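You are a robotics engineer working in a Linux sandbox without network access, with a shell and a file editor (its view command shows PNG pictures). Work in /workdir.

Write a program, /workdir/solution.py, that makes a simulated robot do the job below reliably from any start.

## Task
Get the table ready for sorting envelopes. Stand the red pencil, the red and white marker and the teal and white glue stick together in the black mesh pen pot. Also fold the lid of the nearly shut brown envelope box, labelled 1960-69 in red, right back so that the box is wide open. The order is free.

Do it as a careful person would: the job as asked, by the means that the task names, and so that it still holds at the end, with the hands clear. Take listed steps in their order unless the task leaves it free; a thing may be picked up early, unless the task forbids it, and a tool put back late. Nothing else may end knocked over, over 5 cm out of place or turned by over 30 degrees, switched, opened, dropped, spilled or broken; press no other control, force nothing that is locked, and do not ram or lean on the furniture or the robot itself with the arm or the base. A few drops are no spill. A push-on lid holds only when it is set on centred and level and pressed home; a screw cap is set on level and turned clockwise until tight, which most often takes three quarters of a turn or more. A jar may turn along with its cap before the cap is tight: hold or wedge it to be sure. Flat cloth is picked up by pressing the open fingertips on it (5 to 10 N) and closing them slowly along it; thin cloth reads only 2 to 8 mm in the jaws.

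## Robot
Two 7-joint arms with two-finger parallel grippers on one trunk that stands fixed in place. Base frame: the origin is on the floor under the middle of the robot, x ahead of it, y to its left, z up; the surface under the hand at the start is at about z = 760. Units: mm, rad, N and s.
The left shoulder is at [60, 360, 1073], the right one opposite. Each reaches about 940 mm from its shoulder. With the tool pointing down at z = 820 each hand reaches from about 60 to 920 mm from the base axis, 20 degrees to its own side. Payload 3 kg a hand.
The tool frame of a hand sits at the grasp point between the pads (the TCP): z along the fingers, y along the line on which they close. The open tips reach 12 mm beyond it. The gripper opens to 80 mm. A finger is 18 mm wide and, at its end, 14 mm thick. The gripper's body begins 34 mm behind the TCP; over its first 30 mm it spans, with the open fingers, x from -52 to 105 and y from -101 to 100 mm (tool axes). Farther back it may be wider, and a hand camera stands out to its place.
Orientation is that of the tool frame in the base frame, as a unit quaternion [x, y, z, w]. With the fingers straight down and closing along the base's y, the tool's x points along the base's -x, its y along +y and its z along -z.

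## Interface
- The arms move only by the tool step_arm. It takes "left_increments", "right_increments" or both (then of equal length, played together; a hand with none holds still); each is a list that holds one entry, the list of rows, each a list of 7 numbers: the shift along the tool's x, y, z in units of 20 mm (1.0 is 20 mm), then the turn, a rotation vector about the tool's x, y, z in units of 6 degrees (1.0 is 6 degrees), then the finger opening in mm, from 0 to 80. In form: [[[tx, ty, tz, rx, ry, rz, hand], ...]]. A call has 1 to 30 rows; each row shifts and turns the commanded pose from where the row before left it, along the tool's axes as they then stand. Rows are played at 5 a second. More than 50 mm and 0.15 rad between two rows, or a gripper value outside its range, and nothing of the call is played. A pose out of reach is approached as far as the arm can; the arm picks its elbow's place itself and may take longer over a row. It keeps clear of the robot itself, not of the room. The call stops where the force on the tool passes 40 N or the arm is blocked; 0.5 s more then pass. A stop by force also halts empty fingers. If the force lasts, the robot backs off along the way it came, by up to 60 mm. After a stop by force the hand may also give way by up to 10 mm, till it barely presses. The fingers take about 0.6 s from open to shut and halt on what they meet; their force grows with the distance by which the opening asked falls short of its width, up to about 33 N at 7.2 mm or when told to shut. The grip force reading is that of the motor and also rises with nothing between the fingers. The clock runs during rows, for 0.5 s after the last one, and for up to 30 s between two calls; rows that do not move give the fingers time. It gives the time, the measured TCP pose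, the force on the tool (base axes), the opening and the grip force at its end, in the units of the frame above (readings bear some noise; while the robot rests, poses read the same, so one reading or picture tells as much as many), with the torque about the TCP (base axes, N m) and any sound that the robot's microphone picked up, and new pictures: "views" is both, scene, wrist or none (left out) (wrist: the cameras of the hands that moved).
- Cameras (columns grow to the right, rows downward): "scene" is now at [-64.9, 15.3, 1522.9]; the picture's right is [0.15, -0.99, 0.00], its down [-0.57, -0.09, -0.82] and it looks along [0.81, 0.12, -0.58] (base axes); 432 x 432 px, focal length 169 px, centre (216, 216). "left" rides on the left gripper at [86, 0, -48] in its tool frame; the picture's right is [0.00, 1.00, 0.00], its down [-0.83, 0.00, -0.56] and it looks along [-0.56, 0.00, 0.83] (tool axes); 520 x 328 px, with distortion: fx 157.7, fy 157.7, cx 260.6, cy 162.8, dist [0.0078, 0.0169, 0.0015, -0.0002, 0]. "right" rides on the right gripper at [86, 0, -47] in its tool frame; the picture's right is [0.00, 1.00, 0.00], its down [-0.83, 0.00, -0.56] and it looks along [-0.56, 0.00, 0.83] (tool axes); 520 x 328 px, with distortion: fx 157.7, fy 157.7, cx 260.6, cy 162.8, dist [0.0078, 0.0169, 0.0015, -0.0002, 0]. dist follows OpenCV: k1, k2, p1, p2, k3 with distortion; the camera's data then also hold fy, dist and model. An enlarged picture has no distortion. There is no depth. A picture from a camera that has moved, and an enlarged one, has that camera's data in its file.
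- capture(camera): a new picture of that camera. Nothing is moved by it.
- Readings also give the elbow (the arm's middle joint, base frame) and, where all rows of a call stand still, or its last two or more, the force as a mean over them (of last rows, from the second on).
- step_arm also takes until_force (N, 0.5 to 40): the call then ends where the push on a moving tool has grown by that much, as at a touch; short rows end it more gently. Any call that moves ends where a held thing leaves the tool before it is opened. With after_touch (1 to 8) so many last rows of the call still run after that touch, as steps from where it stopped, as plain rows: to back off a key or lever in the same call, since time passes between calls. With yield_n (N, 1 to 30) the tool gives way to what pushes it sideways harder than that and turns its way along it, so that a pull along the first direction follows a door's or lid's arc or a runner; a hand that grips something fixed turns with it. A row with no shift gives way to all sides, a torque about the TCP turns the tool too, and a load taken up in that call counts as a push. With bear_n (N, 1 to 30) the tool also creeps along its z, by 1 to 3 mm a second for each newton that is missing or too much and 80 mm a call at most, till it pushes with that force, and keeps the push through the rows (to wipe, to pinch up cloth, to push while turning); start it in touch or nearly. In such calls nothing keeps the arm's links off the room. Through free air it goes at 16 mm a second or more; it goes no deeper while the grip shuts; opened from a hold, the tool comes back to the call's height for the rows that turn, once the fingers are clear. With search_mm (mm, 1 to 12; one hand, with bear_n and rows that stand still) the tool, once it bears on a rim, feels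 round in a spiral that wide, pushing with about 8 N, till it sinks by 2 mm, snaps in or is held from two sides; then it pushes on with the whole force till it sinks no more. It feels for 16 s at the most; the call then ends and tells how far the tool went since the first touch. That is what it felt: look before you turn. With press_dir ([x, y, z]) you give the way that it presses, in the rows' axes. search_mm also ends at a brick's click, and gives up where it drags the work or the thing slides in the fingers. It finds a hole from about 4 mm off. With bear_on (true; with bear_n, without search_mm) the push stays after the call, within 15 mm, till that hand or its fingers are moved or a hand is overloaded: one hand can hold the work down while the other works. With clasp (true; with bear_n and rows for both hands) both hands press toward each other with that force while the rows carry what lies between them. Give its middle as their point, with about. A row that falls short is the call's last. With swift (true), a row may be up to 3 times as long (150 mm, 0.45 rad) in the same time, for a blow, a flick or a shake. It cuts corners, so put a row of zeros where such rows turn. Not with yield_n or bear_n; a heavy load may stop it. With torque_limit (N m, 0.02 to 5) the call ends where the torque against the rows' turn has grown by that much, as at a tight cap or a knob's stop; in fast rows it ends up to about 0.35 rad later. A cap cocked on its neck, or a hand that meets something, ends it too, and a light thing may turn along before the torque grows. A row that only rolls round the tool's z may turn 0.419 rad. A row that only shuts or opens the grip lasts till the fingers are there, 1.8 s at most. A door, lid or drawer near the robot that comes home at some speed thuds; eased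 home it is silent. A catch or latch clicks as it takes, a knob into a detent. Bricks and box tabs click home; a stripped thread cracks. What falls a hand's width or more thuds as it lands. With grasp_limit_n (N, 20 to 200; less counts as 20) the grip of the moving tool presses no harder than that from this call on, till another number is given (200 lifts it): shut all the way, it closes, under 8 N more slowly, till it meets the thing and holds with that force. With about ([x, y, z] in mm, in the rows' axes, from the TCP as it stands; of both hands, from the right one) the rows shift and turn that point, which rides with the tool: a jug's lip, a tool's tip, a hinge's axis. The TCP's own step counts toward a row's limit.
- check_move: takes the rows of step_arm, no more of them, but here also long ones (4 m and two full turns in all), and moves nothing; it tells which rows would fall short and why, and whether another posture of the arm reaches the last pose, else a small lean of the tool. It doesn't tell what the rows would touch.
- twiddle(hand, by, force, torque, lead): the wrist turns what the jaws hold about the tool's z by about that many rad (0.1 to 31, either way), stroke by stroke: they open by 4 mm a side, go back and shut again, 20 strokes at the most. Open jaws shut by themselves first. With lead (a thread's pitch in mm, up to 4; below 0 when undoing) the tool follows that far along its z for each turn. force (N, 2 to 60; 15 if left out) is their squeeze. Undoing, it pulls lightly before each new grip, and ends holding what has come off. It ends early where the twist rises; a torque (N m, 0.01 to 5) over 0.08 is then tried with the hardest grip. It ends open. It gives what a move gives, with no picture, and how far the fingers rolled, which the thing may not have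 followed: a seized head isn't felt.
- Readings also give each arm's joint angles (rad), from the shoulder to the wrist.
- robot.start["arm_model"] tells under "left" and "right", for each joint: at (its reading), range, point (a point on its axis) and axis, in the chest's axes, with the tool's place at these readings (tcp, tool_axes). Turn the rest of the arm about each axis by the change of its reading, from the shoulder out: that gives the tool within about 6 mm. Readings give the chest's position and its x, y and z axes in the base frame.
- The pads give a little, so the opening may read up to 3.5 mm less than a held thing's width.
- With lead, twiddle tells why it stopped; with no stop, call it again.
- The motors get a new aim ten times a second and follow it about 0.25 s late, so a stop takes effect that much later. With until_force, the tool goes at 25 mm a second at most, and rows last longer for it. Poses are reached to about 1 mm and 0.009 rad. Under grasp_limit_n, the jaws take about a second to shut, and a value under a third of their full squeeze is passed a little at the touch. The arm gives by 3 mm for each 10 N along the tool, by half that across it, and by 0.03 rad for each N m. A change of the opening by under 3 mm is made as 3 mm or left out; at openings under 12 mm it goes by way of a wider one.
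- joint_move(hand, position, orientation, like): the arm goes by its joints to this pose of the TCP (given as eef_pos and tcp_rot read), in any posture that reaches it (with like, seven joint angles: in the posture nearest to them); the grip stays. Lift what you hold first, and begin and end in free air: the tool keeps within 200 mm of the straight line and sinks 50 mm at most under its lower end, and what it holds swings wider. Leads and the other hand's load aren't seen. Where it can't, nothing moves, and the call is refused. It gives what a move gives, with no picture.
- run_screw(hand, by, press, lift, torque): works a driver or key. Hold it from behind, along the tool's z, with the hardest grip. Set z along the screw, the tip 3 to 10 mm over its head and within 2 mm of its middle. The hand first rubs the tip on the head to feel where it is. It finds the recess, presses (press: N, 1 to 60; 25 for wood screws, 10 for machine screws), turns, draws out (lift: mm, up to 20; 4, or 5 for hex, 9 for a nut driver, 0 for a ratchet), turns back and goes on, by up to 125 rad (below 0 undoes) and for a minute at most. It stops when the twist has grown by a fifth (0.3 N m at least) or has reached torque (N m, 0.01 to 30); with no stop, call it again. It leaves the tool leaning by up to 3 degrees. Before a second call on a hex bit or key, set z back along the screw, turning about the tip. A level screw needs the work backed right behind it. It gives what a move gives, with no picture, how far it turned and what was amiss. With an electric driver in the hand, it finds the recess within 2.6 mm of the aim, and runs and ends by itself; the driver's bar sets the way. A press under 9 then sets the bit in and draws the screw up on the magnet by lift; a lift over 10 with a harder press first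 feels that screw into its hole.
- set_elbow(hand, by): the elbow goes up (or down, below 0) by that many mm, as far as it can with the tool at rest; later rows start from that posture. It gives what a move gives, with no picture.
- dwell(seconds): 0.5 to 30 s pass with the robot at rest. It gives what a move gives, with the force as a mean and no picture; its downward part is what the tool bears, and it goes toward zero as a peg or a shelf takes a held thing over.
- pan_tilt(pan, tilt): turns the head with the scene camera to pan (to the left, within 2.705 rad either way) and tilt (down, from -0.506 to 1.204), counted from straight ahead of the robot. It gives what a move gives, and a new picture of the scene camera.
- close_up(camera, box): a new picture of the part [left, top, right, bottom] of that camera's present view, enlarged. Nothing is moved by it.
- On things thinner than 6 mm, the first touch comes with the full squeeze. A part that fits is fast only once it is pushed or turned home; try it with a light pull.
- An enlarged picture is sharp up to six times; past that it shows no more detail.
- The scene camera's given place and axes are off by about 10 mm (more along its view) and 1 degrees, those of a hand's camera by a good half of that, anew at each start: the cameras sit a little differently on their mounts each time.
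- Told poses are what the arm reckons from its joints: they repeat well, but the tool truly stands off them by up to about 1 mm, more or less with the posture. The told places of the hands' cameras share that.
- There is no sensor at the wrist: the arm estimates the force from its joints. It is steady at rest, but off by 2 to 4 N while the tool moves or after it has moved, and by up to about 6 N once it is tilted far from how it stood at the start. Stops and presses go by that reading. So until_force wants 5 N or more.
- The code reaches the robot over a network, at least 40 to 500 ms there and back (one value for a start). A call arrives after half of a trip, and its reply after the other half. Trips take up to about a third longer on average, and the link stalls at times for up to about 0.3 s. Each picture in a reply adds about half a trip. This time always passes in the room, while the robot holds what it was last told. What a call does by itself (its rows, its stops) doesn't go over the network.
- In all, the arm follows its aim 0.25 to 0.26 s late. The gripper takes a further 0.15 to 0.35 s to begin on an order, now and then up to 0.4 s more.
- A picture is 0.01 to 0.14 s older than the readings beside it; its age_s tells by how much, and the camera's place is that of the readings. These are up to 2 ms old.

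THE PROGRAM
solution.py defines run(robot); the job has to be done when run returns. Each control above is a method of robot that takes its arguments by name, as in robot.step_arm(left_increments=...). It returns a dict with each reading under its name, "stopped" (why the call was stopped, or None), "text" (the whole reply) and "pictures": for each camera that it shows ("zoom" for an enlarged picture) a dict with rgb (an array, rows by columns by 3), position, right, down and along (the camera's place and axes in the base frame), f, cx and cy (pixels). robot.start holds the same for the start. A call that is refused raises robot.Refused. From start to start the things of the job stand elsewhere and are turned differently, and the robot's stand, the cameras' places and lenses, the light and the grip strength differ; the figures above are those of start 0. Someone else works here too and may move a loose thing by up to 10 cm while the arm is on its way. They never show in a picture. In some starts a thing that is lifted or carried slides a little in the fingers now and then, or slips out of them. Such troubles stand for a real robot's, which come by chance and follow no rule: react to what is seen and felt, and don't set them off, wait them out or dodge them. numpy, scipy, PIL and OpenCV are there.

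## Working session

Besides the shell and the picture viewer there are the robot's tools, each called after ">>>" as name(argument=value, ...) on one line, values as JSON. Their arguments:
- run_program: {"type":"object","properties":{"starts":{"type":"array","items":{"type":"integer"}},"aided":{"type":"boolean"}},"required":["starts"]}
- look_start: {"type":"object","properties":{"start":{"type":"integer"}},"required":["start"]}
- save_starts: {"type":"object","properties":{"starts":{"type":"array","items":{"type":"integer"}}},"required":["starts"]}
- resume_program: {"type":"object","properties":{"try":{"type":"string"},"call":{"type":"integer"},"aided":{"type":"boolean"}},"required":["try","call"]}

Start 0 reads:
time_s: 0.0
left_eef_pos: [508.9, 374.0, 1287.3]
left_tcp_rot: [-0.002, 1.0, -0.002, 0.0]
left_wrist_force: [0.0, 0.0, 0.0]
left_torque: [0.0, 0.0, 0.0]
left_finger_gap: 80.0
left_gripper_force: 0.0
left_joint angles: [0.009, -0.316, -0.033, 1.852, -0.007, 1.606, -0.021]
left_elbow: [40.1, 362.9, 1399.0]
right_eef_pos: [606.4, -144.4, 1217.1]
right_tcp_rot: [0.0, 1.0, 0.0, 0.0]
right_wrist_force: [0.0, 0.0, 0.0]
right_torque: [0.0, 0.0, 0.0]
right_finger_gap: 80.0
right_gripper_force: 0.1
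right_joint angles: [0.297, 0.086, 0.084, 1.587, -0.007, 1.47, 0.38]
right_elbow: [162.0, -322.2, 1381.0]
chest position: [-0.1, -0.0, 1073.0]
chest axes: [[1.0, 0.0, 0.0], [0.0, 1.0, 0.0], [0.0, 0.0, 1.0]]
head pan, tilt: [0.154, 0.614]
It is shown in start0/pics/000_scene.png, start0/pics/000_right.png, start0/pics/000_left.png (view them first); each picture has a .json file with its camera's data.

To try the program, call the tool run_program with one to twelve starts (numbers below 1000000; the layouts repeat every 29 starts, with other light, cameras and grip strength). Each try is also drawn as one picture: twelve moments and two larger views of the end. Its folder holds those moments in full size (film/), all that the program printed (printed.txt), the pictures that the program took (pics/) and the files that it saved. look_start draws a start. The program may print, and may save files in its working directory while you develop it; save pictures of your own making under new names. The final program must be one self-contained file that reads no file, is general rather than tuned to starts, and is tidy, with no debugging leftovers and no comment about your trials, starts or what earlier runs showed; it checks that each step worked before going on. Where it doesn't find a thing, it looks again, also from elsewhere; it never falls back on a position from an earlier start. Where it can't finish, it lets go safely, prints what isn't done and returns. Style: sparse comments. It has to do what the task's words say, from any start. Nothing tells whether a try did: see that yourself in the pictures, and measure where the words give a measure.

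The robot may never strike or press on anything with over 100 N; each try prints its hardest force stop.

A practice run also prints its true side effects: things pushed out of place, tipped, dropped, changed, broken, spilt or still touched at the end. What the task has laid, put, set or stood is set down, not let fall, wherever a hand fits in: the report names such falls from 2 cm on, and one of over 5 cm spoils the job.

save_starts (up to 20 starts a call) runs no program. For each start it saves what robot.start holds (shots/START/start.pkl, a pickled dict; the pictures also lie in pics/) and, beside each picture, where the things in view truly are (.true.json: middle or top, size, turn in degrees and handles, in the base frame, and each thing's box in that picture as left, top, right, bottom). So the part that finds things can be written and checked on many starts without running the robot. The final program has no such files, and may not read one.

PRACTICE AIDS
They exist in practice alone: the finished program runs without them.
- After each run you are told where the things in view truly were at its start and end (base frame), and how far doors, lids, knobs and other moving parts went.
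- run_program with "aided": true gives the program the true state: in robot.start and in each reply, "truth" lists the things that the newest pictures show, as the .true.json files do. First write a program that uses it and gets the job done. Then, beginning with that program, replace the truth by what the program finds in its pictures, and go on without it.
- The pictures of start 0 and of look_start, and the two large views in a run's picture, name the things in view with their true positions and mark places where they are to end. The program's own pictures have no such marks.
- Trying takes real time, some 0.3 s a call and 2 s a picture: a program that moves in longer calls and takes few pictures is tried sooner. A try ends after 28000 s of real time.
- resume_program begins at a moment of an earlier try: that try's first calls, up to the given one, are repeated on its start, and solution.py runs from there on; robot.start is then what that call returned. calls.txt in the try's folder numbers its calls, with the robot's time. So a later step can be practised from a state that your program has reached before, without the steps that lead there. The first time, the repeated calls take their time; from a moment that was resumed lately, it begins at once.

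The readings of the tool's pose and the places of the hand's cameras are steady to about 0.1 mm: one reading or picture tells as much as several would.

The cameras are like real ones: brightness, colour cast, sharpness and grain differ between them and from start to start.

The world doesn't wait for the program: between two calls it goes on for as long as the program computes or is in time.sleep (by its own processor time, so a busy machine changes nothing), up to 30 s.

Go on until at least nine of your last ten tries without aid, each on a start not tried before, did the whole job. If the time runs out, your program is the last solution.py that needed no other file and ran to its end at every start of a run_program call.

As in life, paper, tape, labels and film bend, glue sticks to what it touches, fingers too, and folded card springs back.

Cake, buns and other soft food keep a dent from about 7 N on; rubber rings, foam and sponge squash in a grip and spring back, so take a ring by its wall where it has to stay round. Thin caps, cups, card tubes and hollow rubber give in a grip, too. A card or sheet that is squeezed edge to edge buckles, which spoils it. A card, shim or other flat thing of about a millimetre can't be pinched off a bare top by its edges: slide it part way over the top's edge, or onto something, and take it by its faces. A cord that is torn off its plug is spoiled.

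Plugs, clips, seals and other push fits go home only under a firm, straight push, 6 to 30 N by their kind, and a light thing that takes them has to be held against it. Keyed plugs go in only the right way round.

```bash
cd /workdir && ls -laR . | head -50 && cat start0/pics/*.json && nproc && free -g && python3 -c "import numpy, scipy, cv2, PIL, sys; print(sys.version, numpy.__version__, scipy.__version__, cv2.__version__, PIL.__version__)"
```

```text
.:
total 16
drwxr-xr-x  4 agent agent 4096 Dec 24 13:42 .
drwxr-xr-x 22 root  root  4096 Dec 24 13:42 ..
drwxr-xr-x  2 agent agent 4096 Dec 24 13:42 pics
drwxr-xr-x  3 agent agent 4096 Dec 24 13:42 start0

./pics:
total 8
drwxr-xr-x 2 agent agent 4096 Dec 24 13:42 .
drwxr-xr-x 4 agent agent 4096 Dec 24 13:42 ..

./start0:
total 12
drwxr-xr-x 3 agent agent 4096 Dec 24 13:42 .
drwxr-xr-x 4 agent agent 4096 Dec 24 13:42 ..
drwxr-xr-x 2 agent agent 4096 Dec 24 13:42 pics

./start0/pics:
total 784
drwxr-xr-x 2 agent agent   4096 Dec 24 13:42 .
drwxr-xr-x 3 agent agent   4096 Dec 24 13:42 ..
-rw-r--r-- 1 agent agent    273 Jan  1  1970 000_left.json
-rw-r--r-- 1 agent agent 254498 Jan  1  1970 000_left.png
-rw-r--r-- 1 agent agent    271 Jan  1  1970 000_right.json
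-rw-r--r-- 1 agent agent 264903 Jan  1  1970 000_right.png
-rw-r--r-- 1 agent agent    193 Jan  1  1970 000_scene.json
-rw-r--r-- 1 agent agent 254565 Jan  1  1970 000_scene.png
{"position": [422.6, 373.7, 1334.4], "right": [-0.0033, 1.0, -0.0025], "down": [0.8268, 0.0042, 0.5624], "along": [0.5624, -0.0001, -0.8268], "f": 157.7, "cx": 260.6, "cy": 162.8, "fy": 157.7, "dist": [0.0078, 0.0169, 0.0015, -0.0002, 0], "model": "radial", "age_s": 0.029}{"position": [520.5, -144.0, 1263.5], "right": [-0.0003, 1.0, -0.0001], "down": [0.8266, 0.0003, 0.5628], "along": [0.5628, -0.0, -0.8266], "f": 157.7, "cx": 260.6, "cy": 162.8, "fy": 157.7, "dist": [0.0078, 0.0169, 0.0015, -0.0002, 0], "model": "radial", "age_s": 0.022}{"position": [-64.9, 15.3, 1522.9], "right": [0.1525, -0.9883, 0.0], "down": [-0.5692, -0.0878, -0.8175], "along": [0.8079, 0.1247, -0.576], "f": 168.9, "cx": 216.0, "cy": 216.0, "age_s": 0.05}2
               total        used        free      shared  buff/cache   available
Mem:               3           0           3           0           0           3
Swap:              0           0           0
3.13.15 (main, Aug  5 2026, 12:25:43) [GCC 15.3.0] 2.3.5 1.16.1 4.12.0 12.3.0
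```

View /workdir/start0/pics/000_scene.png

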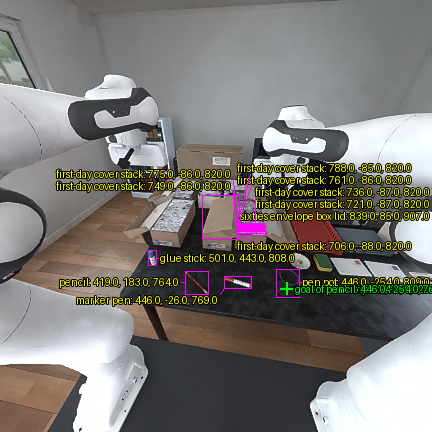

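View /workdir/start0/pics/000_right.png

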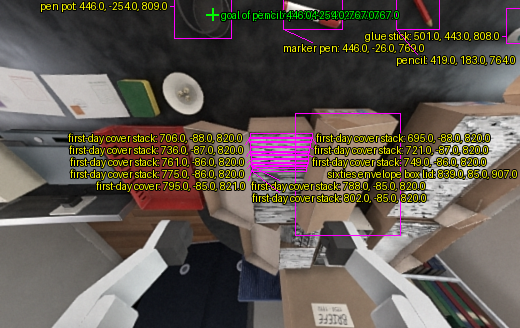

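View /workdir/start0/pics/000_left.png

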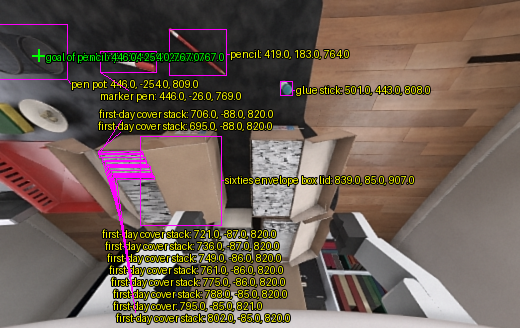

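>>> save_starts(starts=[0,1,2,3,4,5,6,7,8,9,10,11,12,13,14,15,16,17,18,19])

```text
shots/0: start.pkl, pics/000_scene.true.json, pics/000_right.true.json, pics/000_left.true.json
shots/1: start.pkl, pics/000_scene.true.json, pics/000_right.true.json, pics/000_left.true.json
shots/2: start.pkl, pics/000_scene.true.json, pics/000_right.true.json, pics/000_left.true.json
shots/3: start.pkl, pics/000_scene.true.json, pics/000_right.true.json, pics/000_left.true.json
shots/4: start.pkl, pics/000_scene.true.json, pics/000_right.true.json, pics/000_left.true.json
shots/5: start.pkl, pics/000_scene.true.json, pics/000_right.true.json, pics/000_left.true.json
shots/6: start.pkl, pics/000_scene.true.json, pics/000_right.true.json, pics/000_left.true.json
shots/7: start.pkl, pics/000_scene.true.json, pics/000_right.true.json, pics/000_left.true.json
shots/8: start.pkl, pics/000_scene.true.json, pics/000_right.true.json, pics/000_left.true.json
shots/9: start.pkl, pics/000_scene.true.json, pics/000_right.true.json, pics/000_left.true.json
shots/10: start.pkl, pics/000_scene.true.json, pics/000_right.true.json, pics/000_left.true.json
shots/11: start.pkl, pics/000_scene.true.json, pics/000_right.true.json, pics/000_left.true.json
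shots/12: start.pkl, pics/000_scene.true.json, pics/000_right.true.json, pics/000_left.true.json
shots/13: start.pkl, pics/000_scene.true.json, pics/000_right.true.json, pics/000_left.true.json
shots/14: start.pkl, pics/000_scene.true.json, pics/000_right.true.json, pics/000_left.true.json
shots/15: start.pkl, pics/000_scene.true.json, pics/000_right.true.json, pics/000_left.true.json
shots/16: start.pkl, pics/000_scene.true.json, pics/000_right.true.json, pics/000_left.true.json
shots/17: start.pkl, pics/000_scene.true.json, pics/000_right.true.json, pics/000_left.true.json
shots/18: start.pkl, pics/000_scene.true.json, pics/000_right.true.json, pics/000_left.true.json
shots/19: start.pkl, pics/000_scene.true.json, pics/000_right.true.json, pics/000_left.true.json
```

>>> look_start(start=1)

```text
time_s: 0.0
left_eef_pos: [558.0, 191.3, 1199.4]
left_tcp_rot: [0.0, 1.0, 0.0, 0.0]
left_wrist_force: [0.0, 0.0, 0.0]
left_torque: [0.0, 0.0, 0.0]
left_finger_gap: 79.9
left_gripper_force: 0.1
left_joint angles: [0.192, -0.119, 0.126, 1.874, 0.016, 1.384, 0.314]
left_elbow: [100.9, 340.9, 1396.1]
right_eef_pos: [492.2, -153.6, 1235.8]
right_tcp_rot: [0.0, 1.0, 0.0, 0.0]
right_wrist_force: [0.0, 0.0, 0.0]
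right_torque: [0.0, 0.0, 0.0]
right_finger_gap: 79.9
right_gripper_force: 0.1
right_joint angles: [0.276, -0.257, 0.147, 1.925, 0.037, 1.47, 0.415]
right_elbow: [55.9, -349.0, 1399.1]
chest position: [0.1, 0.2, 1073.3]
chest axes: [[1.0, -0.0002, 0.0], [0.0002, 1.0, 0.0], [0.0, 0.0, 1.0]]
head pan, tilt: [-0.124, 0.874]
pictures: runs/002_start1/pics/000_scene.png, runs/002_start1/pics/000_right.png, runs/002_start1/pics/000_left.png
```

>>> save_starts(starts=[20,21,22,23,24,25,26,27,28,29,30,31,32,33,34,35,36,37,38,39])

```text
shots/20: start.pkl, pics/000_scene.true.json, pics/000_right.true.json, pics/000_left.true.json
shots/21: start.pkl, pics/000_scene.true.json, pics/000_right.true.json, pics/000_left.true.json
shots/22: start.pkl, pics/000_scene.true.json, pics/000_right.true.json, pics/000_left.true.json
shots/23: start.pkl, pics/000_scene.true.json, pics/000_right.true.json, pics/000_left.true.json
shots/24: start.pkl, pics/000_scene.true.json, pics/000_right.true.json, pics/000_left.true.json
shots/25: start.pkl, pics/000_scene.true.json, pics/000_right.true.json, pics/000_left.true.json
shots/26: start.pkl, pics/000_scene.true.json, pics/000_right.true.json, pics/000_left.true.json
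shots/27: start.pkl, pics/000_scene.true.json, pics/000_right.true.json, pics/000_left.true.json
shots/28: start.pkl, pics/000_scene.true.json, pics/000_right.true.json, pics/000_left.true.json
shots/29: start.pkl, pics/000_scene.true.json, pics/000_right.true.json, pics/000_left.true.json
shots/30: start.pkl, pics/000_scene.true.json, pics/000_right.true.json, pics/000_left.true.json
shots/31: start.pkl, pics/000_scene.true.json, pics/000_right.true.json, pics/000_left.true.json
shots/32: start.pkl, pics/000_scene.true.json, pics/000_right.true.json, pics/000_left.true.json
shots/33: start.pkl, pics/000_scene.true.json, pics/000_right.true.json, pics/000_left.true.json
shots/34: start.pkl, pics/000_scene.true.json, pics/000_right.true.json, pics/000_left.true.json
shots/35: start.pkl, pics/000_scene.true.json, pics/000_right.true.json, pics/000_left.true.json
shots/36: start.pkl, pics/000_scene.true.json, pics/000_right.true.json, pics/000_left.true.json
shots/37: start.pkl, pics/000_scene.true.json, pics/000_right.true.json, pics/000_left.true.json
shots/38: start.pkl, pics/000_scene.true.json, pics/000_right.true.json, pics/000_left.true.json
shots/39: start.pkl, pics/000_scene.true.json, pics/000_right.true.json, pics/000_left.true.json
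```

```bash
cd /workdir && ls shots/0 shots/0/pics && cat shots/0/pics/000_scene.true.json && echo && python3 -c "
import pickle
d=pickle.load(open('shots/0/start.pkl','rb'))
for k,v in d.items():
    if k=='pictures':
        for c,p in v.items(): print(c,{a:(b.shape if hasattr(b,'shape') and a=='rgb' else b) for a,b in p.items()})
    else: print(k,':',v)
"
```

```text
shots/0:
pics
start.pkl

shots/0/pics:
000_left.json
000_left.png
000_left.true.json
000_right.json
000_right.png
000_right.true.json
000_scene.json
000_scene.png
000_scene.true.json
{"time_s": 0.0, "things": [{"name": "glue stick", "centre": [501.0, 443.0, 808.0], "size": [25.0, 24.0, 97.0], "yaw": -95.0, "tilt": 0, "foot_top_z": [760.0, 857.0], "box": [148, 250, 156, 265]}, {"name": "pen pot", "centre": [446.0, -254.0, 809.0], "size": [80.0, 80.0, 98.0], "yaw": -67.0, "tilt": 0, "foot_top_z": [760.0, 858.0], "box": [276, 269, 299, 297]}, {"name": "marker pen", "centre": [446.0, -26.0, 769.0], "size": [135.0, 20.0, 18.0], "yaw": 79.0, "tilt": 0, "foot_top_z": [760.0, 778.0], "box": [224, 276, 251, 288]}, {"name": "pencil", "centre": [419.0, 183.0, 764.0], "size": [172.0, 8.0, 8.0], "yaw": 53.0, "tilt": 0, "foot_top_z": [760.0, 768.0], "box": [185, 271, 208, 294]}, {"name": "sixties envelope box lid", "centre": [839.0, 85.0, 907.0], "handles": [[848.0, 1.0, 895.0]], "moves": "turns", "axis": [-1.0, 0.0, 0.0], "pivot": [849.0, 194.0, 883.0], "now": 18.2, "shut_open": [0.0, 178.0], "box": [202, 195, 239, 239]}, {"name": "first-day cover stack", "centre": [695.0, -88.0, 820.0], "size": [164.0, 11.0, 114.0], "yaw": -88.0, "tilt": 0, "foot_top_z": [763.0, 877.0]}, {"name": "first-day cover stack", "centre": [706.0, -88.0, 820.0], "size": [164.0, 12.0, 114.0], "yaw": -88.0, "tilt": 0, "foot_top_z": [763.0, 877.0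], "box": [237, 231, 266, 235]}, {"name": "first-day cover stack", "centre": [721.0, -87.0, 820.0], "size": [164.0, 16.0, 114.0], "yaw": -88.0, "tilt": 0, "foot_top_z": [763.0, 877.0], "box": [237, 229, 265, 233]}, {"name": "first-day cover stack", "centre": [736.0, -87.0, 820.0], "size": [164.0, 14.0, 114.0], "yaw": -88.0, "tilt": 0, "foot_top_z": [763.0, 877.0], "box": [237, 228, 265, 231]}, {"name": "first-day cover stack", "centre": [749.0, -86.0, 820.0], "size": [164.0, 11.0, 114.0], "yaw": -88.0, "tilt": 0, "foot_top_z": [763.0, 877.0], "box": [237, 227, 265, 230]}, {"name": "first-day cover stack", "centre": [761.0, -86.0, 820.0], "size": [164.0, 13.0, 114.0], "yaw": -88.0, "tilt": 0, "foot_top_z": [763.0, 877.0], "box": [237, 225, 265, 229]}, {"name": "first-day cover stack", "centre": [775.0, -86.0, 820.0], "size": [164.0, 14.0, 114.0], "yaw": -88.0, "tilt": 0, "foot_top_z": [763.0, 877.0], "box": [237, 224, 264, 227]}, {"name": "first-day cover stack", "centre": [788.0, -85.0, 820.0], "size": [164.0, 11.0, 114.0], "yaw": -88.0, "tilt": 0, "foot_top_z": [763.0, 877.0], "box": [237, 223, 264, 226]}, {"name": "first-day cover", "centre": [795.0, -85.0, 821.0], "size": [164.0, 2.0, 117.0], "yaw": -88.0, "tilt": 0, "foot_top_z": [763.0, 880.0]}, {"name": "first-day cover stack", "centre": [802.0, -85.0, 820.0], "size": [164.0, 14.0, 115.0], "yaw": -88.0, "tilt": 0, "foot_top_z": [763.0, 878.0]}]}
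stopped : None
text : time_s: 0.0
left_eef_pos: [508.9, 374.0, 1287.3]
left_tcp_rot: [-0.002, 1.0, -0.002, 0.0]
left_wrist_force: [0.0, 0.0, 0.0]
left_torque: [0.0, 0.0, 0.0]
left_finger_gap: 80.0
left_gripper_force: 0.0
left_joint angles: [0.009, -0.316, -0.033, 1.852, -0.007, 1.606, -0.021]
left_elbow: [40.1, 362.9, 1399.0]
right_eef_pos: [606.4, -144.4, 1217.1]
right_tcp_rot: [0.0, 1.0, 0.0, 0.0]
right_wrist_force: [0.0, 0.0, 0.0]
right_torque: [0.0, 0.0, 0.0]
right_finger_gap: 80.0
right_gripper_force: 0.1
right_joint angles: [0.297, 0.086, 0.084, 1.587, -0.007, 1.47, 0.38]
right_elbow: [162.0, -322.2, 1381.0]
chest position: [-0.1, -0.0, 1073.0]
chest axes: [[1.0, 0.0, 0.0], [0.0, 1.0, 0.0], [0.0, 0.0, 1.0]]
head pan, tilt: [0.154, 0.614]
time_s : 0.0
left_eef_pos : [508.9, 374.0, 1287.3]
left_tcp_rot : [-0.002, 1.0, -0.002, 0.0]
left_wrist_force : [0.0, 0.0, 0.0]
left_torque : [0.0, 0.0, 0.0]
left_finger_gap : 80.0
left_gripper_force : 0.0
left_joint angles : [0.009, -0.316, -0.033, 1.852, -0.007, 1.606, -0.021]
left_elbow : [40.1, 362.9, 1399.0]
right_eef_pos : [606.4, -144.4, 1217.1]
right_tcp_rot : [0.0, 1.0, 0.0, 0.0]
right_wrist_force : [0.0, 0.0, 0.0]
right_torque : [0.0, 0.0, 0.0]
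right_finger_gap : 80.0
right_gripper_force : 0.1
right_joint angles : [0.297, 0.086, 0.084, 1.587, -0.007, 1.47, 0.38]
right_elbow : [162.0, -322.2, 1381.0]
chest position : [-0.1, -0.0, 1073.0]
chest axes : [[1.0, 0.0, 0.0], [0.0, 1.0, 0.0], [0.0, 0.0, 1.0]]
head pan, tilt : [0.154, 0.614]
scene {'position': array([ -64.9,   15.3, 1522.9]), 'right': array([ 0.1525, -0.9883,  0.    ]), 'down': array([-0.5692, -0.0878, -0.8175]), 'along': array([ 0.8079,  0.1247, -0.576 ]), 'f': 168.9, 'cx': 216.0, 'cy': 216.0, 'age_s': 0.05, 'rgb': (432, 432, 3)}
right {'position': array([ 520.5, -144. , 1263.5]), 'right': array([-3.e-04,  1.e+00, -1.e-04]), 'down': array([8.266e-01, 3.000e-04, 5.628e-01]), 'along': array([ 0.5628, -0.    , -0.8266]), 'f': 157.7, 'cx': 260.6, 'cy': 162.8, 'fy': 157.7, 'dist': array([ 0.0078,  0.0169,  0.0015, -0.0002,  0.    ]), 'model': 'radial', 'age_s': 0.022, 'rgb': (328, 520, 3)}
left {'position': array([ 422.6,  373.7, 1334.4]), 'right': array([-0.0033,  1.    , -0.0025]), 'down': array([0.8268, 0.0042, 0.5624]), 'along': array([ 5.624e-01, -1.000e-04, -8.268e-01]), 'f': 157.7, 'cx': 260.6, 'cy': 162.8, 'fy': 157.7, 'dist': array([ 0.0078,  0.0169,  0.0015, -0.0002,  0.    ]), 'model': 'radial', 'age_s': 0.029, 'rgb': (328, 520, 3)}
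arm_model : {'left': {'at': [0.00785, -0.31573, -0.03229, 1.85249, -0.00733, 1.60535, -0.02042], 'range': [[-2.86234, 2.86234], [-1.72788, 1.72788], [-2.86234, 2.86234], [0.10472, 3.03687], [-2.86234, 2.86234], [-0.57596, 3.12414], [-3.64774, 2.07694]], 'point': [[60.0, 360.0, 0.0], [60.0, 360.0, 0.0], [-38.1, 360.8, 300.4], [40.3, 362.8, 326.0], [421.2, 372.5, 421.4], [421.2, 372.5, 421.4], [509.1, 374.2, 314.3]], 'axis': [[0.0, 0.0, -1.0], [0.0079, 1.0, 0.0], [0.3104, -0.0024, -0.9506], [-0.0229, 0.9997, -0.01], [-0.9992, -0.0232, -0.0337], [-0.0231, 0.9997, -0.0027], [0.0007, 0.0028, 1.0]], 'slides': [False, False, False, False, False, False, False], 'tcp': [509.0, 374.0, 214.3], 'tool_axes': [[-1.0, -0.0027, 0.0007], [-0.0027, 1.0, -0.0028], [-0.0007, -0.0028, -1.0]]}, 'right': {'at': [0.29618, 0.0857, 0.08412, 1.5865, -0.00716, 1.46992, 0.38083], 'range': [[-2.86234, 2.86234], [-1.72788, 1.72788], [-2.86234, 2.86234], [0.10472, 3.03687], [-2.86234, 2.86234], [-0.57596, 3.12414], [-3.64774, 2.07694]], 'point': [[60.0, -360.0, 0.0], [60.0, -360.0, 0.0], [85.9, -352.1, 314.8], [162.2, -321.6, 307.8], [524.8, -177.1, 351.2], [524.8, -177.1, 351.2], [606.5, -144.4, 244.2]], 'axis': [[0.0, 0.0, 1.0], [-0.2918, 0.9565, 0.0], [0.0819, 0.025, 0.9963], [-0.3709, 0.9287, 0.0072], [0.9237, 0.3697, -0.1008], [-0.3716, 0.9284, 0.0], [-0.0001, 0.0, -1.0]], 'slides': [False, False, False, False, False, False, False], 'tcp': [606.5, -144.4, 144.2], 'tool_axes': [[-1.0, 0.0, 0.0001], [0.0, 1.0, 0.0], [-0.0001, 0.0, -1.0]]}}
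```

```bash
cd /workdir && mkdir -p tools view && cat > tools/tab.py <<'EOF'
import json,pickle,glob
for s in range(40):
    T={}
    for c in ['scene','left','right']:
        for t in json.load(open(f'shots/{s}/pics/000_{c}.true.json'))['things']:
            T.setdefault(t['name'],t)
    d=pickle.load(open(f'shots/{s}/start.pkl','rb'))
    out=f'{s:2d} '
    for n in ['glue stick','pen pot','marker pen','pencil']:
        t=T.get(n)
        out+= f"{n[:4]} {[int(x) for x in t['centre']]} {int(t['yaw'])} t{t['tilt']} | " if t else f'{n} none | '
    t=T.get('sixties envelope box lid')
    if t: out+=f"lid piv{[int(x) for x in t['pivot']]} h{[int(x) for x in t['handles'][0]]} ax{t['axis']} {t['now']}"
    print(out)
    oth=[k for k in T if k not in ['glue stick','pen pot','marker pen','pencil','sixties envelope box lid','first-day cover stack','first-day cover']]
    if oth: print('     ',oth)
for s in range(40):
    d=pickle.load(open(f'shots/{s}/start.pkl','rb'))
    print(s,d['left_eef_pos'],d['right_eef_pos'],d['head pan, tilt'],d['chest position'],d['pictures']['scene']['f'],d['pictures']['left']['f'],d['pictures']['right']['f'])
EOF
python3 tools/tab.py
python3 -c "
from PIL import Image
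ims=[Image.open(f'shots/{s}/pics/000_scene.png') for s in range(12)]
W=Image.new('RGB',(432*4,432*3))
for i,im in enumerate(ims): W.paste(im,(432*(i%4),432*(i//4)))
W.save('view/m.png')
im=Image.open('shots/0/pics/000_scene.png').crop((130,130,350,320)).resize((1320,1140),Image.BICUBIC); im.save('view/z.png')
"
```

```text
 0 glue [501, 443, 808] -95 t0 | pen  [446, -254, 809] -67 t0 | mark [446, -26, 769] 79 t0 | penc [419, 183, 764] 53 t0 | lid piv[849, 194, 883] h[848, 1, 895] ax[-1.0, 0.0, 0.0] 18.2
 1 glue [475, 67, 808] -133 t0 | pen  [383, -217, 809] 98 t0 | mark [433, -65, 769] -97 t0 | penc [584, 64, 764] -56 t0 | lid piv[849, 143, 883] h[848, -49, 895] ax[-1.0, 0.0, 0.0] 18.2
 2 glue [544, 91, 808] -1 t0 | pen  [425, -132, 809] -92 t0 | mark [347, 4, 769] 53 t0 | penc [582, -168, 764] -77 t0 | lid piv[849, 143, 883] h[848, -49, 895] ax[-1.0, 0.0, 0.0] 18.2
 3 glue [524, -20, 808] -86 t0 | pen  [306, -219, 809] -149 t0 | mark [381, -50, 769] -81 t0 | penc [385, 119, 764] 71 t0 | lid piv[799, 143, 883] h[798, -49, 895] ax[-1.0, 0.0, 0.0] 18.2
 4 glue [385, 439, 808] -38 t0 | pen  [379, -338, 809] -20 t0 | mark [452, 32, 769] 109 t0 | penc [469, 245, 764] 12 t0 | lid piv[899, 194, 883] h[898, 1, 895] ax[-1.0, 0.0, 0.0] 18.2
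 5 glue [306, 228, 808] -54 t0 | pen  [379, -289, 809] -110 t0 | mark [579, -132, 769] 48 t0 | penc [512, 34, 764] -77 t0 | lid piv[849, 43, 883] h[848, -149, 895] ax[-1.0, 0.0, 0.0] 18.2
 6 glue [554, 262, 808] -106 t0 | pen  [480, -180, 809] 110 t0 | mark [376, -60, 769] 90 t0 | penc [494, -47, 764] -41 t0 | lid piv[849, 143, 883] h[848, -49, 895] ax[-1.0, 0.0, 0.0] 18.2
 7 glue [412, 250, 808] -100 t0 | pen  [329, -203, 809] -136 t0 | mark [394, 3, 769] 96 t0 | penc [323, 154, 764] 77 t0 | lid piv[799, 144, 883] h[798, -49, 895] ax[-1.0, 0.0, 0.0] 18.2
 8 glue [406, 148, 808] 130 t0 | pen  [331, -189, 809] -1 t0 | mark [317, -47, 769] 162 t0 | penc [527, -171, 764] -137 t0 | lid piv[799, 143, 883] h[798, -49, 895] ax[-1.0, 0.0, 0.0] 18.2
 9 glue [523, 163, 808] 106 t0 | pen  [558, -220, 809] 104 t0 | mark [590, -19, 769] -43 t0 | penc [571, 214, 764] 89 t0 | lid piv[899, 193, 883] h[898, 1, 895] ax[-1.0, 0.0, 0.0] 18.2
10 glue [514, 233, 808] -68 t0 | pen  [553, -245, 809] -136 t0 | mark [346, -19, 769] 140 t0 | penc [569, 49, 764] 49 t0 | lid piv[849, 143, 883] h[848, -49, 895] ax[-1.0, 0.0, 0.0] 18.2
11 glue [372, 192, 808] -170 t0 | pen  [527, -438, 809] 85 t0 | mark [387, -86, 769] 102 t0 | penc [419, 171, 764] 83 t0 | lid piv[899, 143, 883] h[898, -49, 895] ax[-1.0, 0.0, 0.0] 18.2
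12 glue [375, 351, 808] 149 t0 | pen  [296, 6, 809] -145 t0 | mark [507, -19, 769] -75 t0 | penc [474, 185, 764] 51 t0 | lid piv[799, 193, 883] h[798, 1, 895] ax[-1.0, 0.0, 0.0] 18.2
13 glue [442, 298, 808] 160 t0 | pen  [527, -59, 809] 175 t0 | mark [440, -50, 769] -90 t0 | penc [383, 35, 764] -86 t0 | lid piv[899, 143, 883] h[898, -49, 895] ax[-1.0, 0.0, 0.0] 18.2
14 glue [551, 115, 808] 102 t0 | pen  [348, -92, 809] -178 t0 | mark [529, -43, 769] -90 t0 | penc [358, 180, 764] -39 t0 | lid piv[849, 143, 883] h[848, -49, 895] ax[-1.0, 0.0, 0.0] 18.2
15 glue [395, 358, 808] 3 t0 | pen  [576, -11, 809] -89 t0 | mark [341, -74, 769] 19 t0 | penc [388, 159, 764] -85 t0 | lid piv[849, 144, 883] h[848, -49, 895] ax[-1.0, 0.0, 0.0] 18.2
16 glue [584, 248, 808] 117 t0 | pen  [349, -34, 809] 100 t0 | mark [455, -7, 769] 97 t0 | penc [466, 162, 764] -35 t0 | lid piv[849, 143, 883] h[848, -49, 895] ax[-1.0, 0.0, 0.0] 18.2
17 glue [493, 81, 808] 51 t0 | pen  [493, -237, 809] -83 t0 | mark [430, -28, 769] 128 t0 | penc [574, -56, 764] 127 t0 | lid piv[899, 144, 883] h[898, -49, 895] ax[-1.0, 0.0, 0.0] 18.2
18 glue [355, 257, 808] 166 t0 | pen  [518, -436, 809] -162 t0 | mark [472, -154, 769] 13 t0 | penc [557, 111, 764] -46 t0 | lid piv[899, 93, 883] h[898, -99, 895] ax[-1.0, 0.0, 0.0] 18.2
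19 glue [255, -35, 808] 177 t0 | pen  [358, -325, 809] -73 t0 | mark [535, -135, 769] -178 t0 | penc [490, 5, 764] -19 t0 | lid piv[799, 94, 883] h[798, -99, 895] ax[-1.0, 0.0, 0.0] 18.2
20 glue [344, 311, 808] -84 t0 | pen  [476, -301, 809] 78 t0 | mark [394, 18, 769] 72 t0 | penc [572, -168, 764] 14 t0 | lid piv[849, 143, 883] h[848, -49, 895] ax[-1.0, 0.0, 0.0] 18.2
21 glue [462, 209, 808] -90 t0 | pen  [391, -230, 809] -5 t0 | mark [361, -30, 769] 98 t0 | penc [532, 52, 764] 46 t0 | lid piv[849, 194, 883] h[848, 1, 895] ax[-1.0, 0.0, 0.0] 18.2
22 glue [330, 142, 808] -175 t0 | pen  [402, -462, 809] -84 t0 | mark [392, -43, 769] -154 t0 | penc [570, -185, 764] 22 t0 | lid piv[849, 94, 883] h[848, -99, 895] ax[-1.0, 0.0, 0.0] 18.2
23 glue [393, 71, 808] -129 t0 | pen  [434, -189, 809] 0 t0 | mark [527, 26, 769] -6 t0 | penc [531, 160, 764] -176 t0 | lid piv[849, 193, 883] h[848, 1, 895] ax[-1.0, 0.0, 0.0] 18.2
24 glue [320, 131, 808] -82 t0 | pen  [486, -209, 809] -92 t0 | mark [321, -53, 769] 100 t0 | penc [442, 241, 764] 171 t0 | lid piv[849, 194, 883] h[848, 1, 895] ax[-1.0, 0.0, 0.0] 18.2
25 glue [579, 298, 808] -178 t0 | pen  [477, -84, 809] -138 t0 | mark [617, -65, 769] -94 t0 | penc [594, 33, 764] 6 t0 | lid piv[899, 144, 883] h[898, -49, 895] ax[-1.0, 0.0, 0.0] 18.2
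26 glue [507, 100, 808] 9 t0 | pen  [402, -514, 809] -33 t0 | mark [356, -151, 769] -110 t0 | penc [483, -174, 764] 118 t0 | lid piv[799, 93, 883] h[798, -99, 895] ax[-1.0, 0.0, 0.0] 18.2
      ['crumpled paper ball']
27 glue [393, -8, 808] -129 t0 | pen  [383, -407, 809] 22 t0 | mark [442, -69, 769] 82 t0 | penc [573, -18, 764] -174 t0 | lid piv[899, 143, 883] h[898, -49, 895] ax[-1.0, 0.0, 0.0] 18.2
28 glue [433, 94, 808] 154 t0 | pen  [494, -225, 809] 94 t0 | mark [428, -58, 769] 74 t0 | penc [339, -54, 764] 64 t0 | lid piv[849, 94, 883] h[848, -99, 895] ax[-1.0, 0.0, 0.0] 18.2
29 glue [501, 443, 808] -95 t0 | pen  [446, -254, 809] -67 t0 | mark [446, -26, 769] 79 t0 | penc [419, 183, 764] 53 t0 | lid piv[849, 194, 883] h[848, 1, 895] ax[-1.0, 0.0, 0.0] 18.2
30 glue [475, 67, 808] -133 t0 | pen  [383, -217, 809] 98 t0 | mark [433, -65, 769] -97 t0 | penc [584, 64, 764] -56 t0 | lid piv[849, 143, 883] h[848, -49, 895] ax[-1.0, 0.0, 0.0] 18.2
31 glue [544, 91, 808] -1 t0 | pen  [425, -132, 809] -92 t0 | mark [347, 4, 769] 53 t0 | penc [582, -168, 764] -77 t0 | lid piv[849, 143, 883] h[848, -49, 895] ax[-1.0, 0.0, 0.0] 18.2
32 glue [524, -20, 808] -86 t0 | pen  [306, -219, 809] -149 t0 | mark [381, -50, 769] -81 t0 | penc [385, 119, 764] 71 t0 | lid piv[799, 143, 883] h[798, -49, 895] ax[-1.0, 0.0, 0.0] 18.2
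33 glue [385, 439, 808] -38 t0 | pen  [379, -338, 809] -20 t0 | mark [452, 32, 769] 109 t0 | penc [469, 245, 764] 12 t0 | lid piv[899, 194, 883] h[898, 1, 895] ax[-1.0, 0.0, 0.0] 18.2
34 glue [306, 228, 808] -54 t0 | pen  [379, -289, 809] -110 t0 | mark [579, -132, 769] 48 t0 | penc [512, 34, 764] -77 t0 | lid piv[849, 44, 883] h[848, -149, 895] ax[-1.0, 0.0, 0.0] 18.2
35 glue [554, 262, 808] -106 t0 | pen  [480, -180, 809] 110 t0 | mark [376, -60, 769] 90 t0 | penc [494, -47, 764] -41 t0 | lid piv[849, 143, 883] h[848, -49, 895] ax[-1.0, 0.0, 0.0] 18.2
36 glue [412, 250, 808] -100 t0 | pen  [329, -203, 809] -136 t0 | mark [394, 3, 769] 96 t0 | penc [323, 154, 764] 77 t0 | lid piv[799, 143, 883] h[798, -49, 895] ax[-1.0, 0.0, 0.0] 18.2
37 glue [406, 148, 808] 130 t0 | pen  [331, -189, 809] -1 t0 | mark [317, -47, 769] 162 t0 | penc [527, -171, 764] -137 t0 | lid piv[799, 143, 883] h[798, -49, 895] ax[-1.0, 0.0, 0.0] 18.2
38 glue [523, 163, 808] 106 t0 | pen  [558, -220, 809] 104 t0 | mark [590, -19, 769] -43 t0 | penc [571, 214, 764] 89 t0 | lid piv[899, 193, 883] h[898, 1, 895] ax[-1.0, 0.0, 0.0] 18.2
39 glue [514, 233, 808] -68 t0 | pen  [553, -245, 809] -136 t0 | mark [346, -19, 769] 140 t0 | penc [569, 49, 764] 49 t0 | lid piv[849, 143, 883] h[848, -49, 895] ax[-1.0, 0.0, 0.0] 18.2
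0 [508.9, 374.0, 1287.3] [606.4, -144.4, 1217.1] [0.154, 0.614] [-0.1, -0.0, 1073.0] 168.9 157.7 157.7
1 [558.0, 191.3, 1199.4] [492.2, -153.6, 1235.8] [-0.124, 0.874] [0.1, 0.2, 1073.3] 181.1 157.7 157.7
2 [590.9, 288.0, 1288.8] [510.0, -182.8, 1299.8] [-0.038, 0.784] [0.1, -0.1, 1073.0] 217.8 157.7 157.7
3 [611.2, 263.9, 1242.9] [540.1, -171.1, 1198.4] [-0.178, 0.841] [-0.0, -0.1, 1073.0] 192.0 157.7 157.7
4 [590.0, 362.4, 1275.8] [469.8, -121.0, 1275.6] [0.096, 0.658] [-0.0, -0.2, 1073.0] 163.2 157.7 157.7
5 [560.3, 252.9, 1263.5] [555.5, -253.1, 1230.8] [-0.049, 0.754] [-0.2, -0.1, 1073.0] 214.7 157.7 157.7
6 [604.3, 352.7, 1256.8] [481.6, -188.8, 1244.6] [-0.038, 0.665] [0.0, -0.2, 1073.0] 189.1 157.7 157.7
7 [513.7, 280.7, 1277.5] [537.9, -98.4, 1284.3] [0.026, 0.794] [0.0, -0.1, 1073.0] 215.3 157.7 157.7
8 [613.2, 314.5, 1278.9] [487.5, -199.1, 1300.7] [0.014, 0.864] [0.2, -0.0, 1073.1] 212.3 157.7 157.7
9 [519.0, 241.7, 1278.9] [578.9, -233.8, 1236.8] [0.04, 0.588] [0.1, -0.1, 1072.9] 188.3 157.7 157.7
10 [547.0, 351.2, 1206.3] [509.7, -183.6, 1209.1] [0.131, 0.677] [-0.1, -0.0, 1073.1] 161.7 157.7 157.7
11 [590.1, 249.3, 1299.4] [551.1, -194.8, 1246.0] [-0.255, 0.698] [0.3, 0.1, 1073.1] 182.2 157.7 157.7
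12 [524.9, 420.6, 1230.9] [476.2, -93.2, 1258.3] [0.232, 0.78] [-0.0, 0.0, 1073.0] 219.7 157.7 157.7
13 [552.9, 264.4, 1236.1] [550.1, -144.1, 1304.6] [0.374, 0.771] [-0.0, -0.0, 1072.8] 182.6 157.7 157.7
14 [603.7, 294.0, 1268.9] [627.3, -227.6, 1254.2] [0.04, 0.733] [0.0, 0.0, 1072.9] 184.7 157.7 157.7
15 [469.6, 302.3, 1200.0] [469.8, -121.3, 1296.9] [0.016, 0.784] [-0.0, -0.0, 1072.9] 169.2 157.7 157.7
16 [507.9, 297.6, 1277.8] [568.7, -135.1, 1274.4] [-0.052, 0.77] [-0.0, 0.1, 1073.1] 198.6 157.7 157.7
17 [566.2, 243.7, 1270.3] [451.9, -177.0, 1299.9] [0.059, 0.663] [-0.2, -0.0, 1072.8] 208.0 157.7 157.7
18 [448.8, 184.2, 1276.7] [635.7, -288.4, 1202.3] [-0.152, 0.744] [-0.2, -0.2, 1073.0] 221.1 157.7 157.7
19 [664.7, 163.4, 1197.3] [532.8, -320.2, 1208.9] [-0.253, 0.826] [0.1, 0.1, 1072.8] 215.1 157.7 157.7
20 [501.6, 302.6, 1237.5] [502.7, -180.8, 1222.7] [-0.052, 0.77] [-0.0, -0.0, 1072.9] 185.9 157.7 157.7
21 [566.7, 382.3, 1205.2] [455.3, -167.2, 1301.9] [-0.068, 0.682] [-0.1, 0.1, 1073.2] 205.4 157.7 157.7
22 [581.1, 169.0, 1240.4] [444.9, -256.4, 1267.7] [-0.255, 0.815] [-0.1, 0.1, 1073.0] 223.8 157.7 157.7
23 [479.5, 262.4, 1303.3] [566.4, -129.3, 1274.6] [-0.14, 0.897] [-0.0, -0.0, 1073.0] 174.1 157.7 157.7
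24 [454.5, 303.0, 1248.2] [476.8, -89.9, 1223.6] [-0.075, 0.747] [-0.0, 0.1, 1072.9] 216.5 157.7 157.7
25 [520.9, 365.1, 1213.8] [579.5, -108.6, 1246.1] [0.225, 0.812] [-0.0, 0.1, 1073.0] 180.8 157.7 157.7
26 [473.5, 107.8, 1281.0] [555.9, -333.7, 1194.7] [-0.201, 0.738] [-0.1, 0.1, 1073.0] 164.4 157.7 157.7
27 [481.2, 205.3, 1250.6] [560.7, -246.1, 1264.4] [-0.166, 0.794] [-0.0, -0.0, 1073.2] 204.2 157.7 157.7
28 [450.7, 181.1, 1299.7] [481.8, -219.4, 1293.2] [-0.148, 0.698] [-0.0, -0.0, 1073.1] 172.6 157.7 157.7
29 [521.1, 325.9, 1247.9] [578.2, -129.6, 1279.3] [0.021, 0.738] [-0.2, -0.2, 1073.2] 168.6 157.7 157.7
30 [498.3, 249.2, 1277.0] [486.2, -215.7, 1226.6] [0.045, 0.834] [-0.0, -0.1, 1073.1] 205.2 157.7 157.7
31 [496.0, 174.4, 1265.5] [618.0, -267.2, 1199.9] [-0.061, 0.904] [-0.2, 0.0, 1073.0] 176.3 157.7 157.7
32 [484.0, 214.9, 1301.6] [600.1, -260.5, 1220.2] [-0.185, 0.737] [0.0, -0.1, 1073.2] 192.4 157.7 157.7
33 [532.4, 358.9, 1257.5] [483.3, -44.0, 1291.4] [0.031, 0.773] [-0.1, -0.2, 1072.9] 222.0 157.7 157.7
34 [601.4, 227.4, 1279.9] [612.0, -334.2, 1212.3] [-0.08, 0.74] [-0.1, 0.0, 1072.8] 187.0 157.7 157.7
35 [590.2, 263.5, 1220.6] [633.7, -144.0, 1204.3] [-0.058, 0.696] [-0.0, 0.0, 1072.9] 223.2 157.7 157.7
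36 [443.7, 297.1, 1256.2] [613.6, -171.9, 1224.8] [0.065, 0.846] [-0.1, -0.1, 1073.0] 220.9 157.7 157.7
37 [577.3, 251.1, 1285.5] [533.6, -207.6, 1279.4] [-0.091, 0.859] [0.0, 0.1, 1073.2] 167.7 157.7 157.7
38 [450.3, 292.1, 1303.8] [607.2, -144.6, 1219.4] [-0.077, 0.801] [0.1, 0.0, 1073.0] 197.6 157.7 157.7
39 [604.3, 336.7, 1274.5] [639.1, -260.2, 1226.8] [0.01, 0.815] [0.1, -0.0, 1073.1] 194.9 157.7 157.7
```

View /workdir/view/m.png

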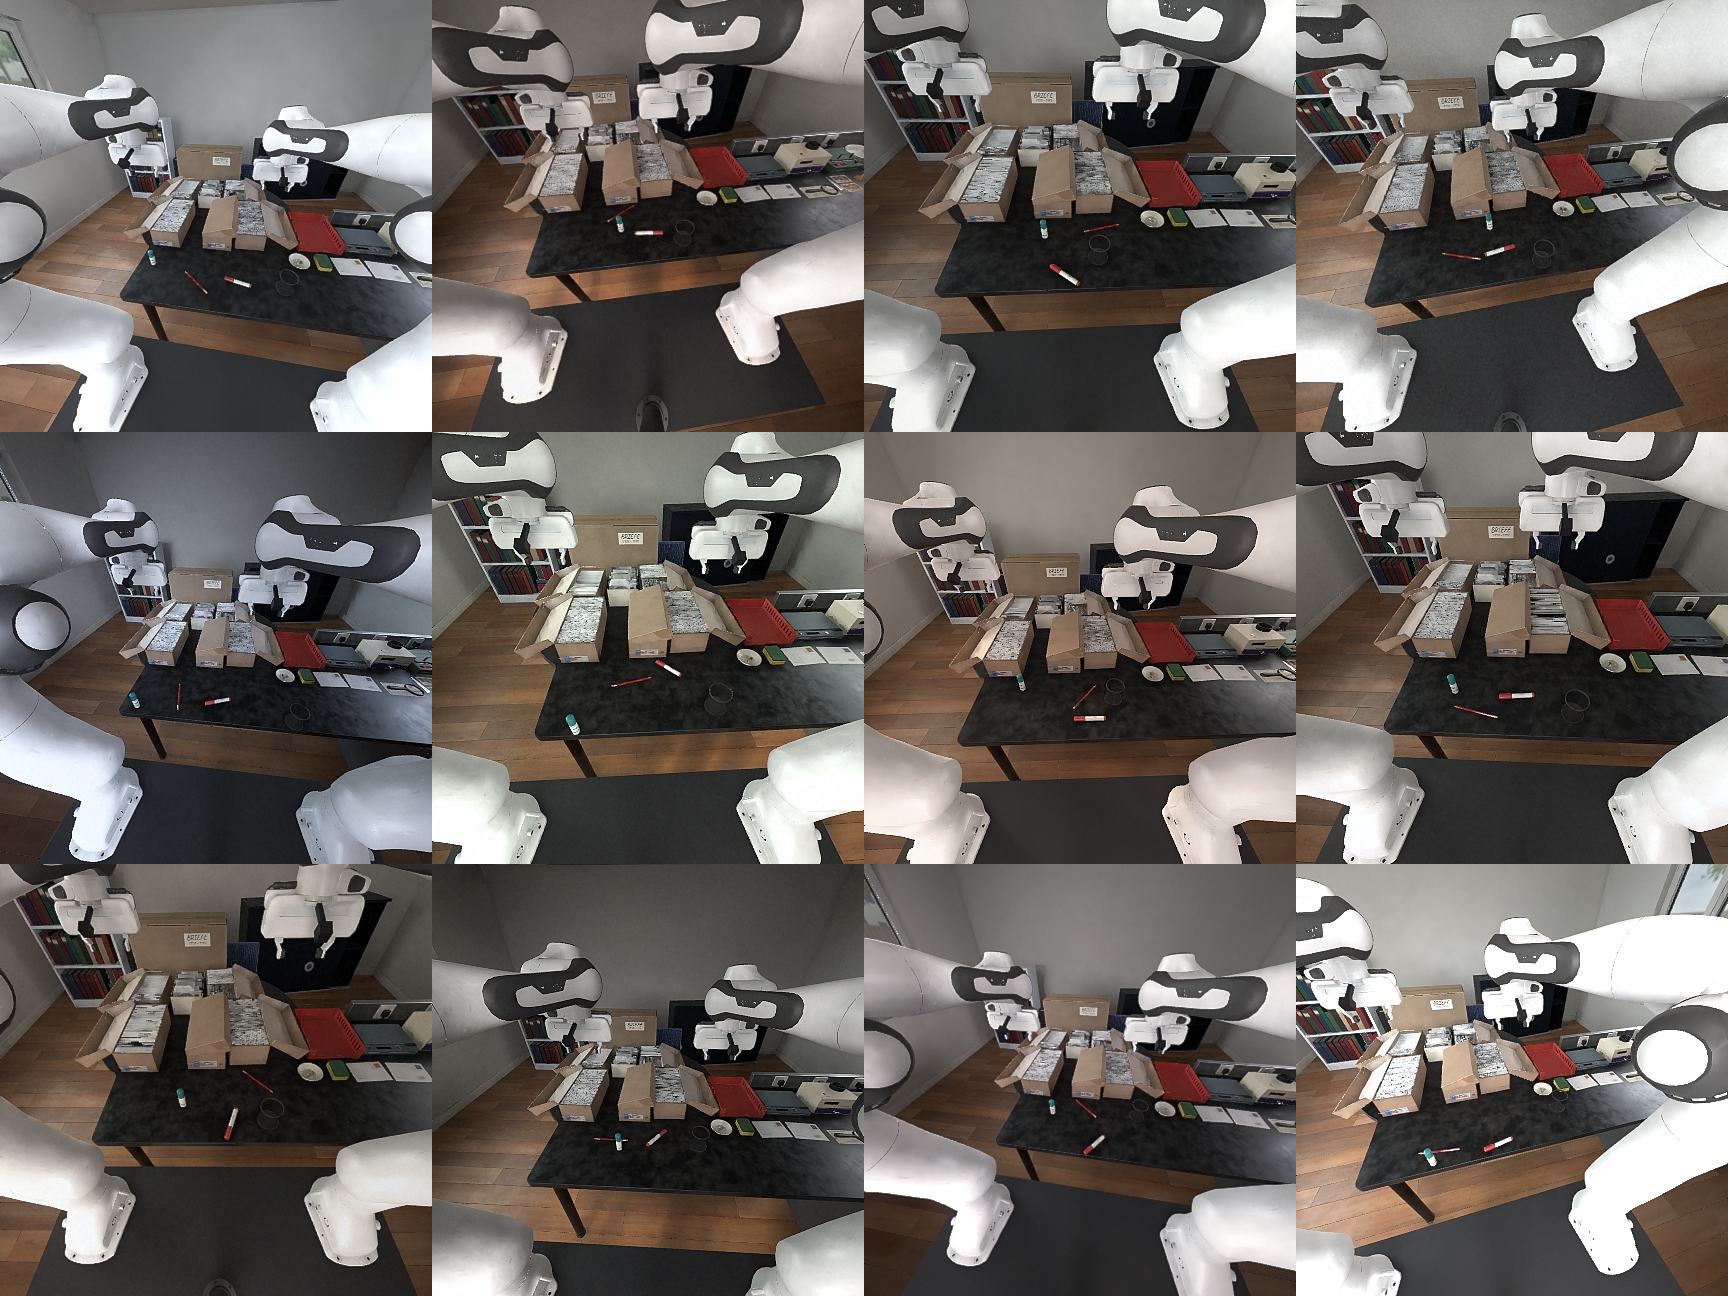

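```bash
cd /workdir && cat > solution.py <<'EOF'
import numpy as np
from scipy.spatial.transform import Rotation as Rot
from PIL import Image
import pickle

def save(p,name):
    Image.fromarray(p['rgb']).save(name+'.png')
    pickle.dump(p,open(name+'.pkl','wb'))
    print(name,p['rgb'].shape,{k:v for k,v in p.items() if k!='rgb'})

def run(robot):
    r=robot.pan_tilt(pan=0.0,tilt=0.8)
    print(r['text'])
    save(r['pictures']['scene'],'a_scene')
    r=robot.close_up(camera='scene',box=[140,120,284,264]); print(r['text']); print(r.keys())
    save(r['pictures']['zoom'],'a_z1')
    r=robot.close_up(camera='scene',box=[170,160,242,232])
    save(r['pictures']['zoom'],'a_z2')
    r=robot.close_up(camera='scene',box=[140,200,320,280])
    save(r['pictures']['zoom'],'a_z3')
    r=robot.close_up(camera='left',box=[100,100,300,260])
    save(r['pictures']['zoom'],'a_z4')
    r=robot.close_up(camera='right',box=[240,80,440,240])
    save(r['pictures']['zoom'],'a_z5')
    r=robot.check_move(left_increments=[[[-10,0,10,0,0,0,80]]]); print(r)
    r=robot.step_arm(left_increments=[[[0,0,1,0,0,0,80]]],views='none'); print(r)
EOF
```

```text
(no output)
```

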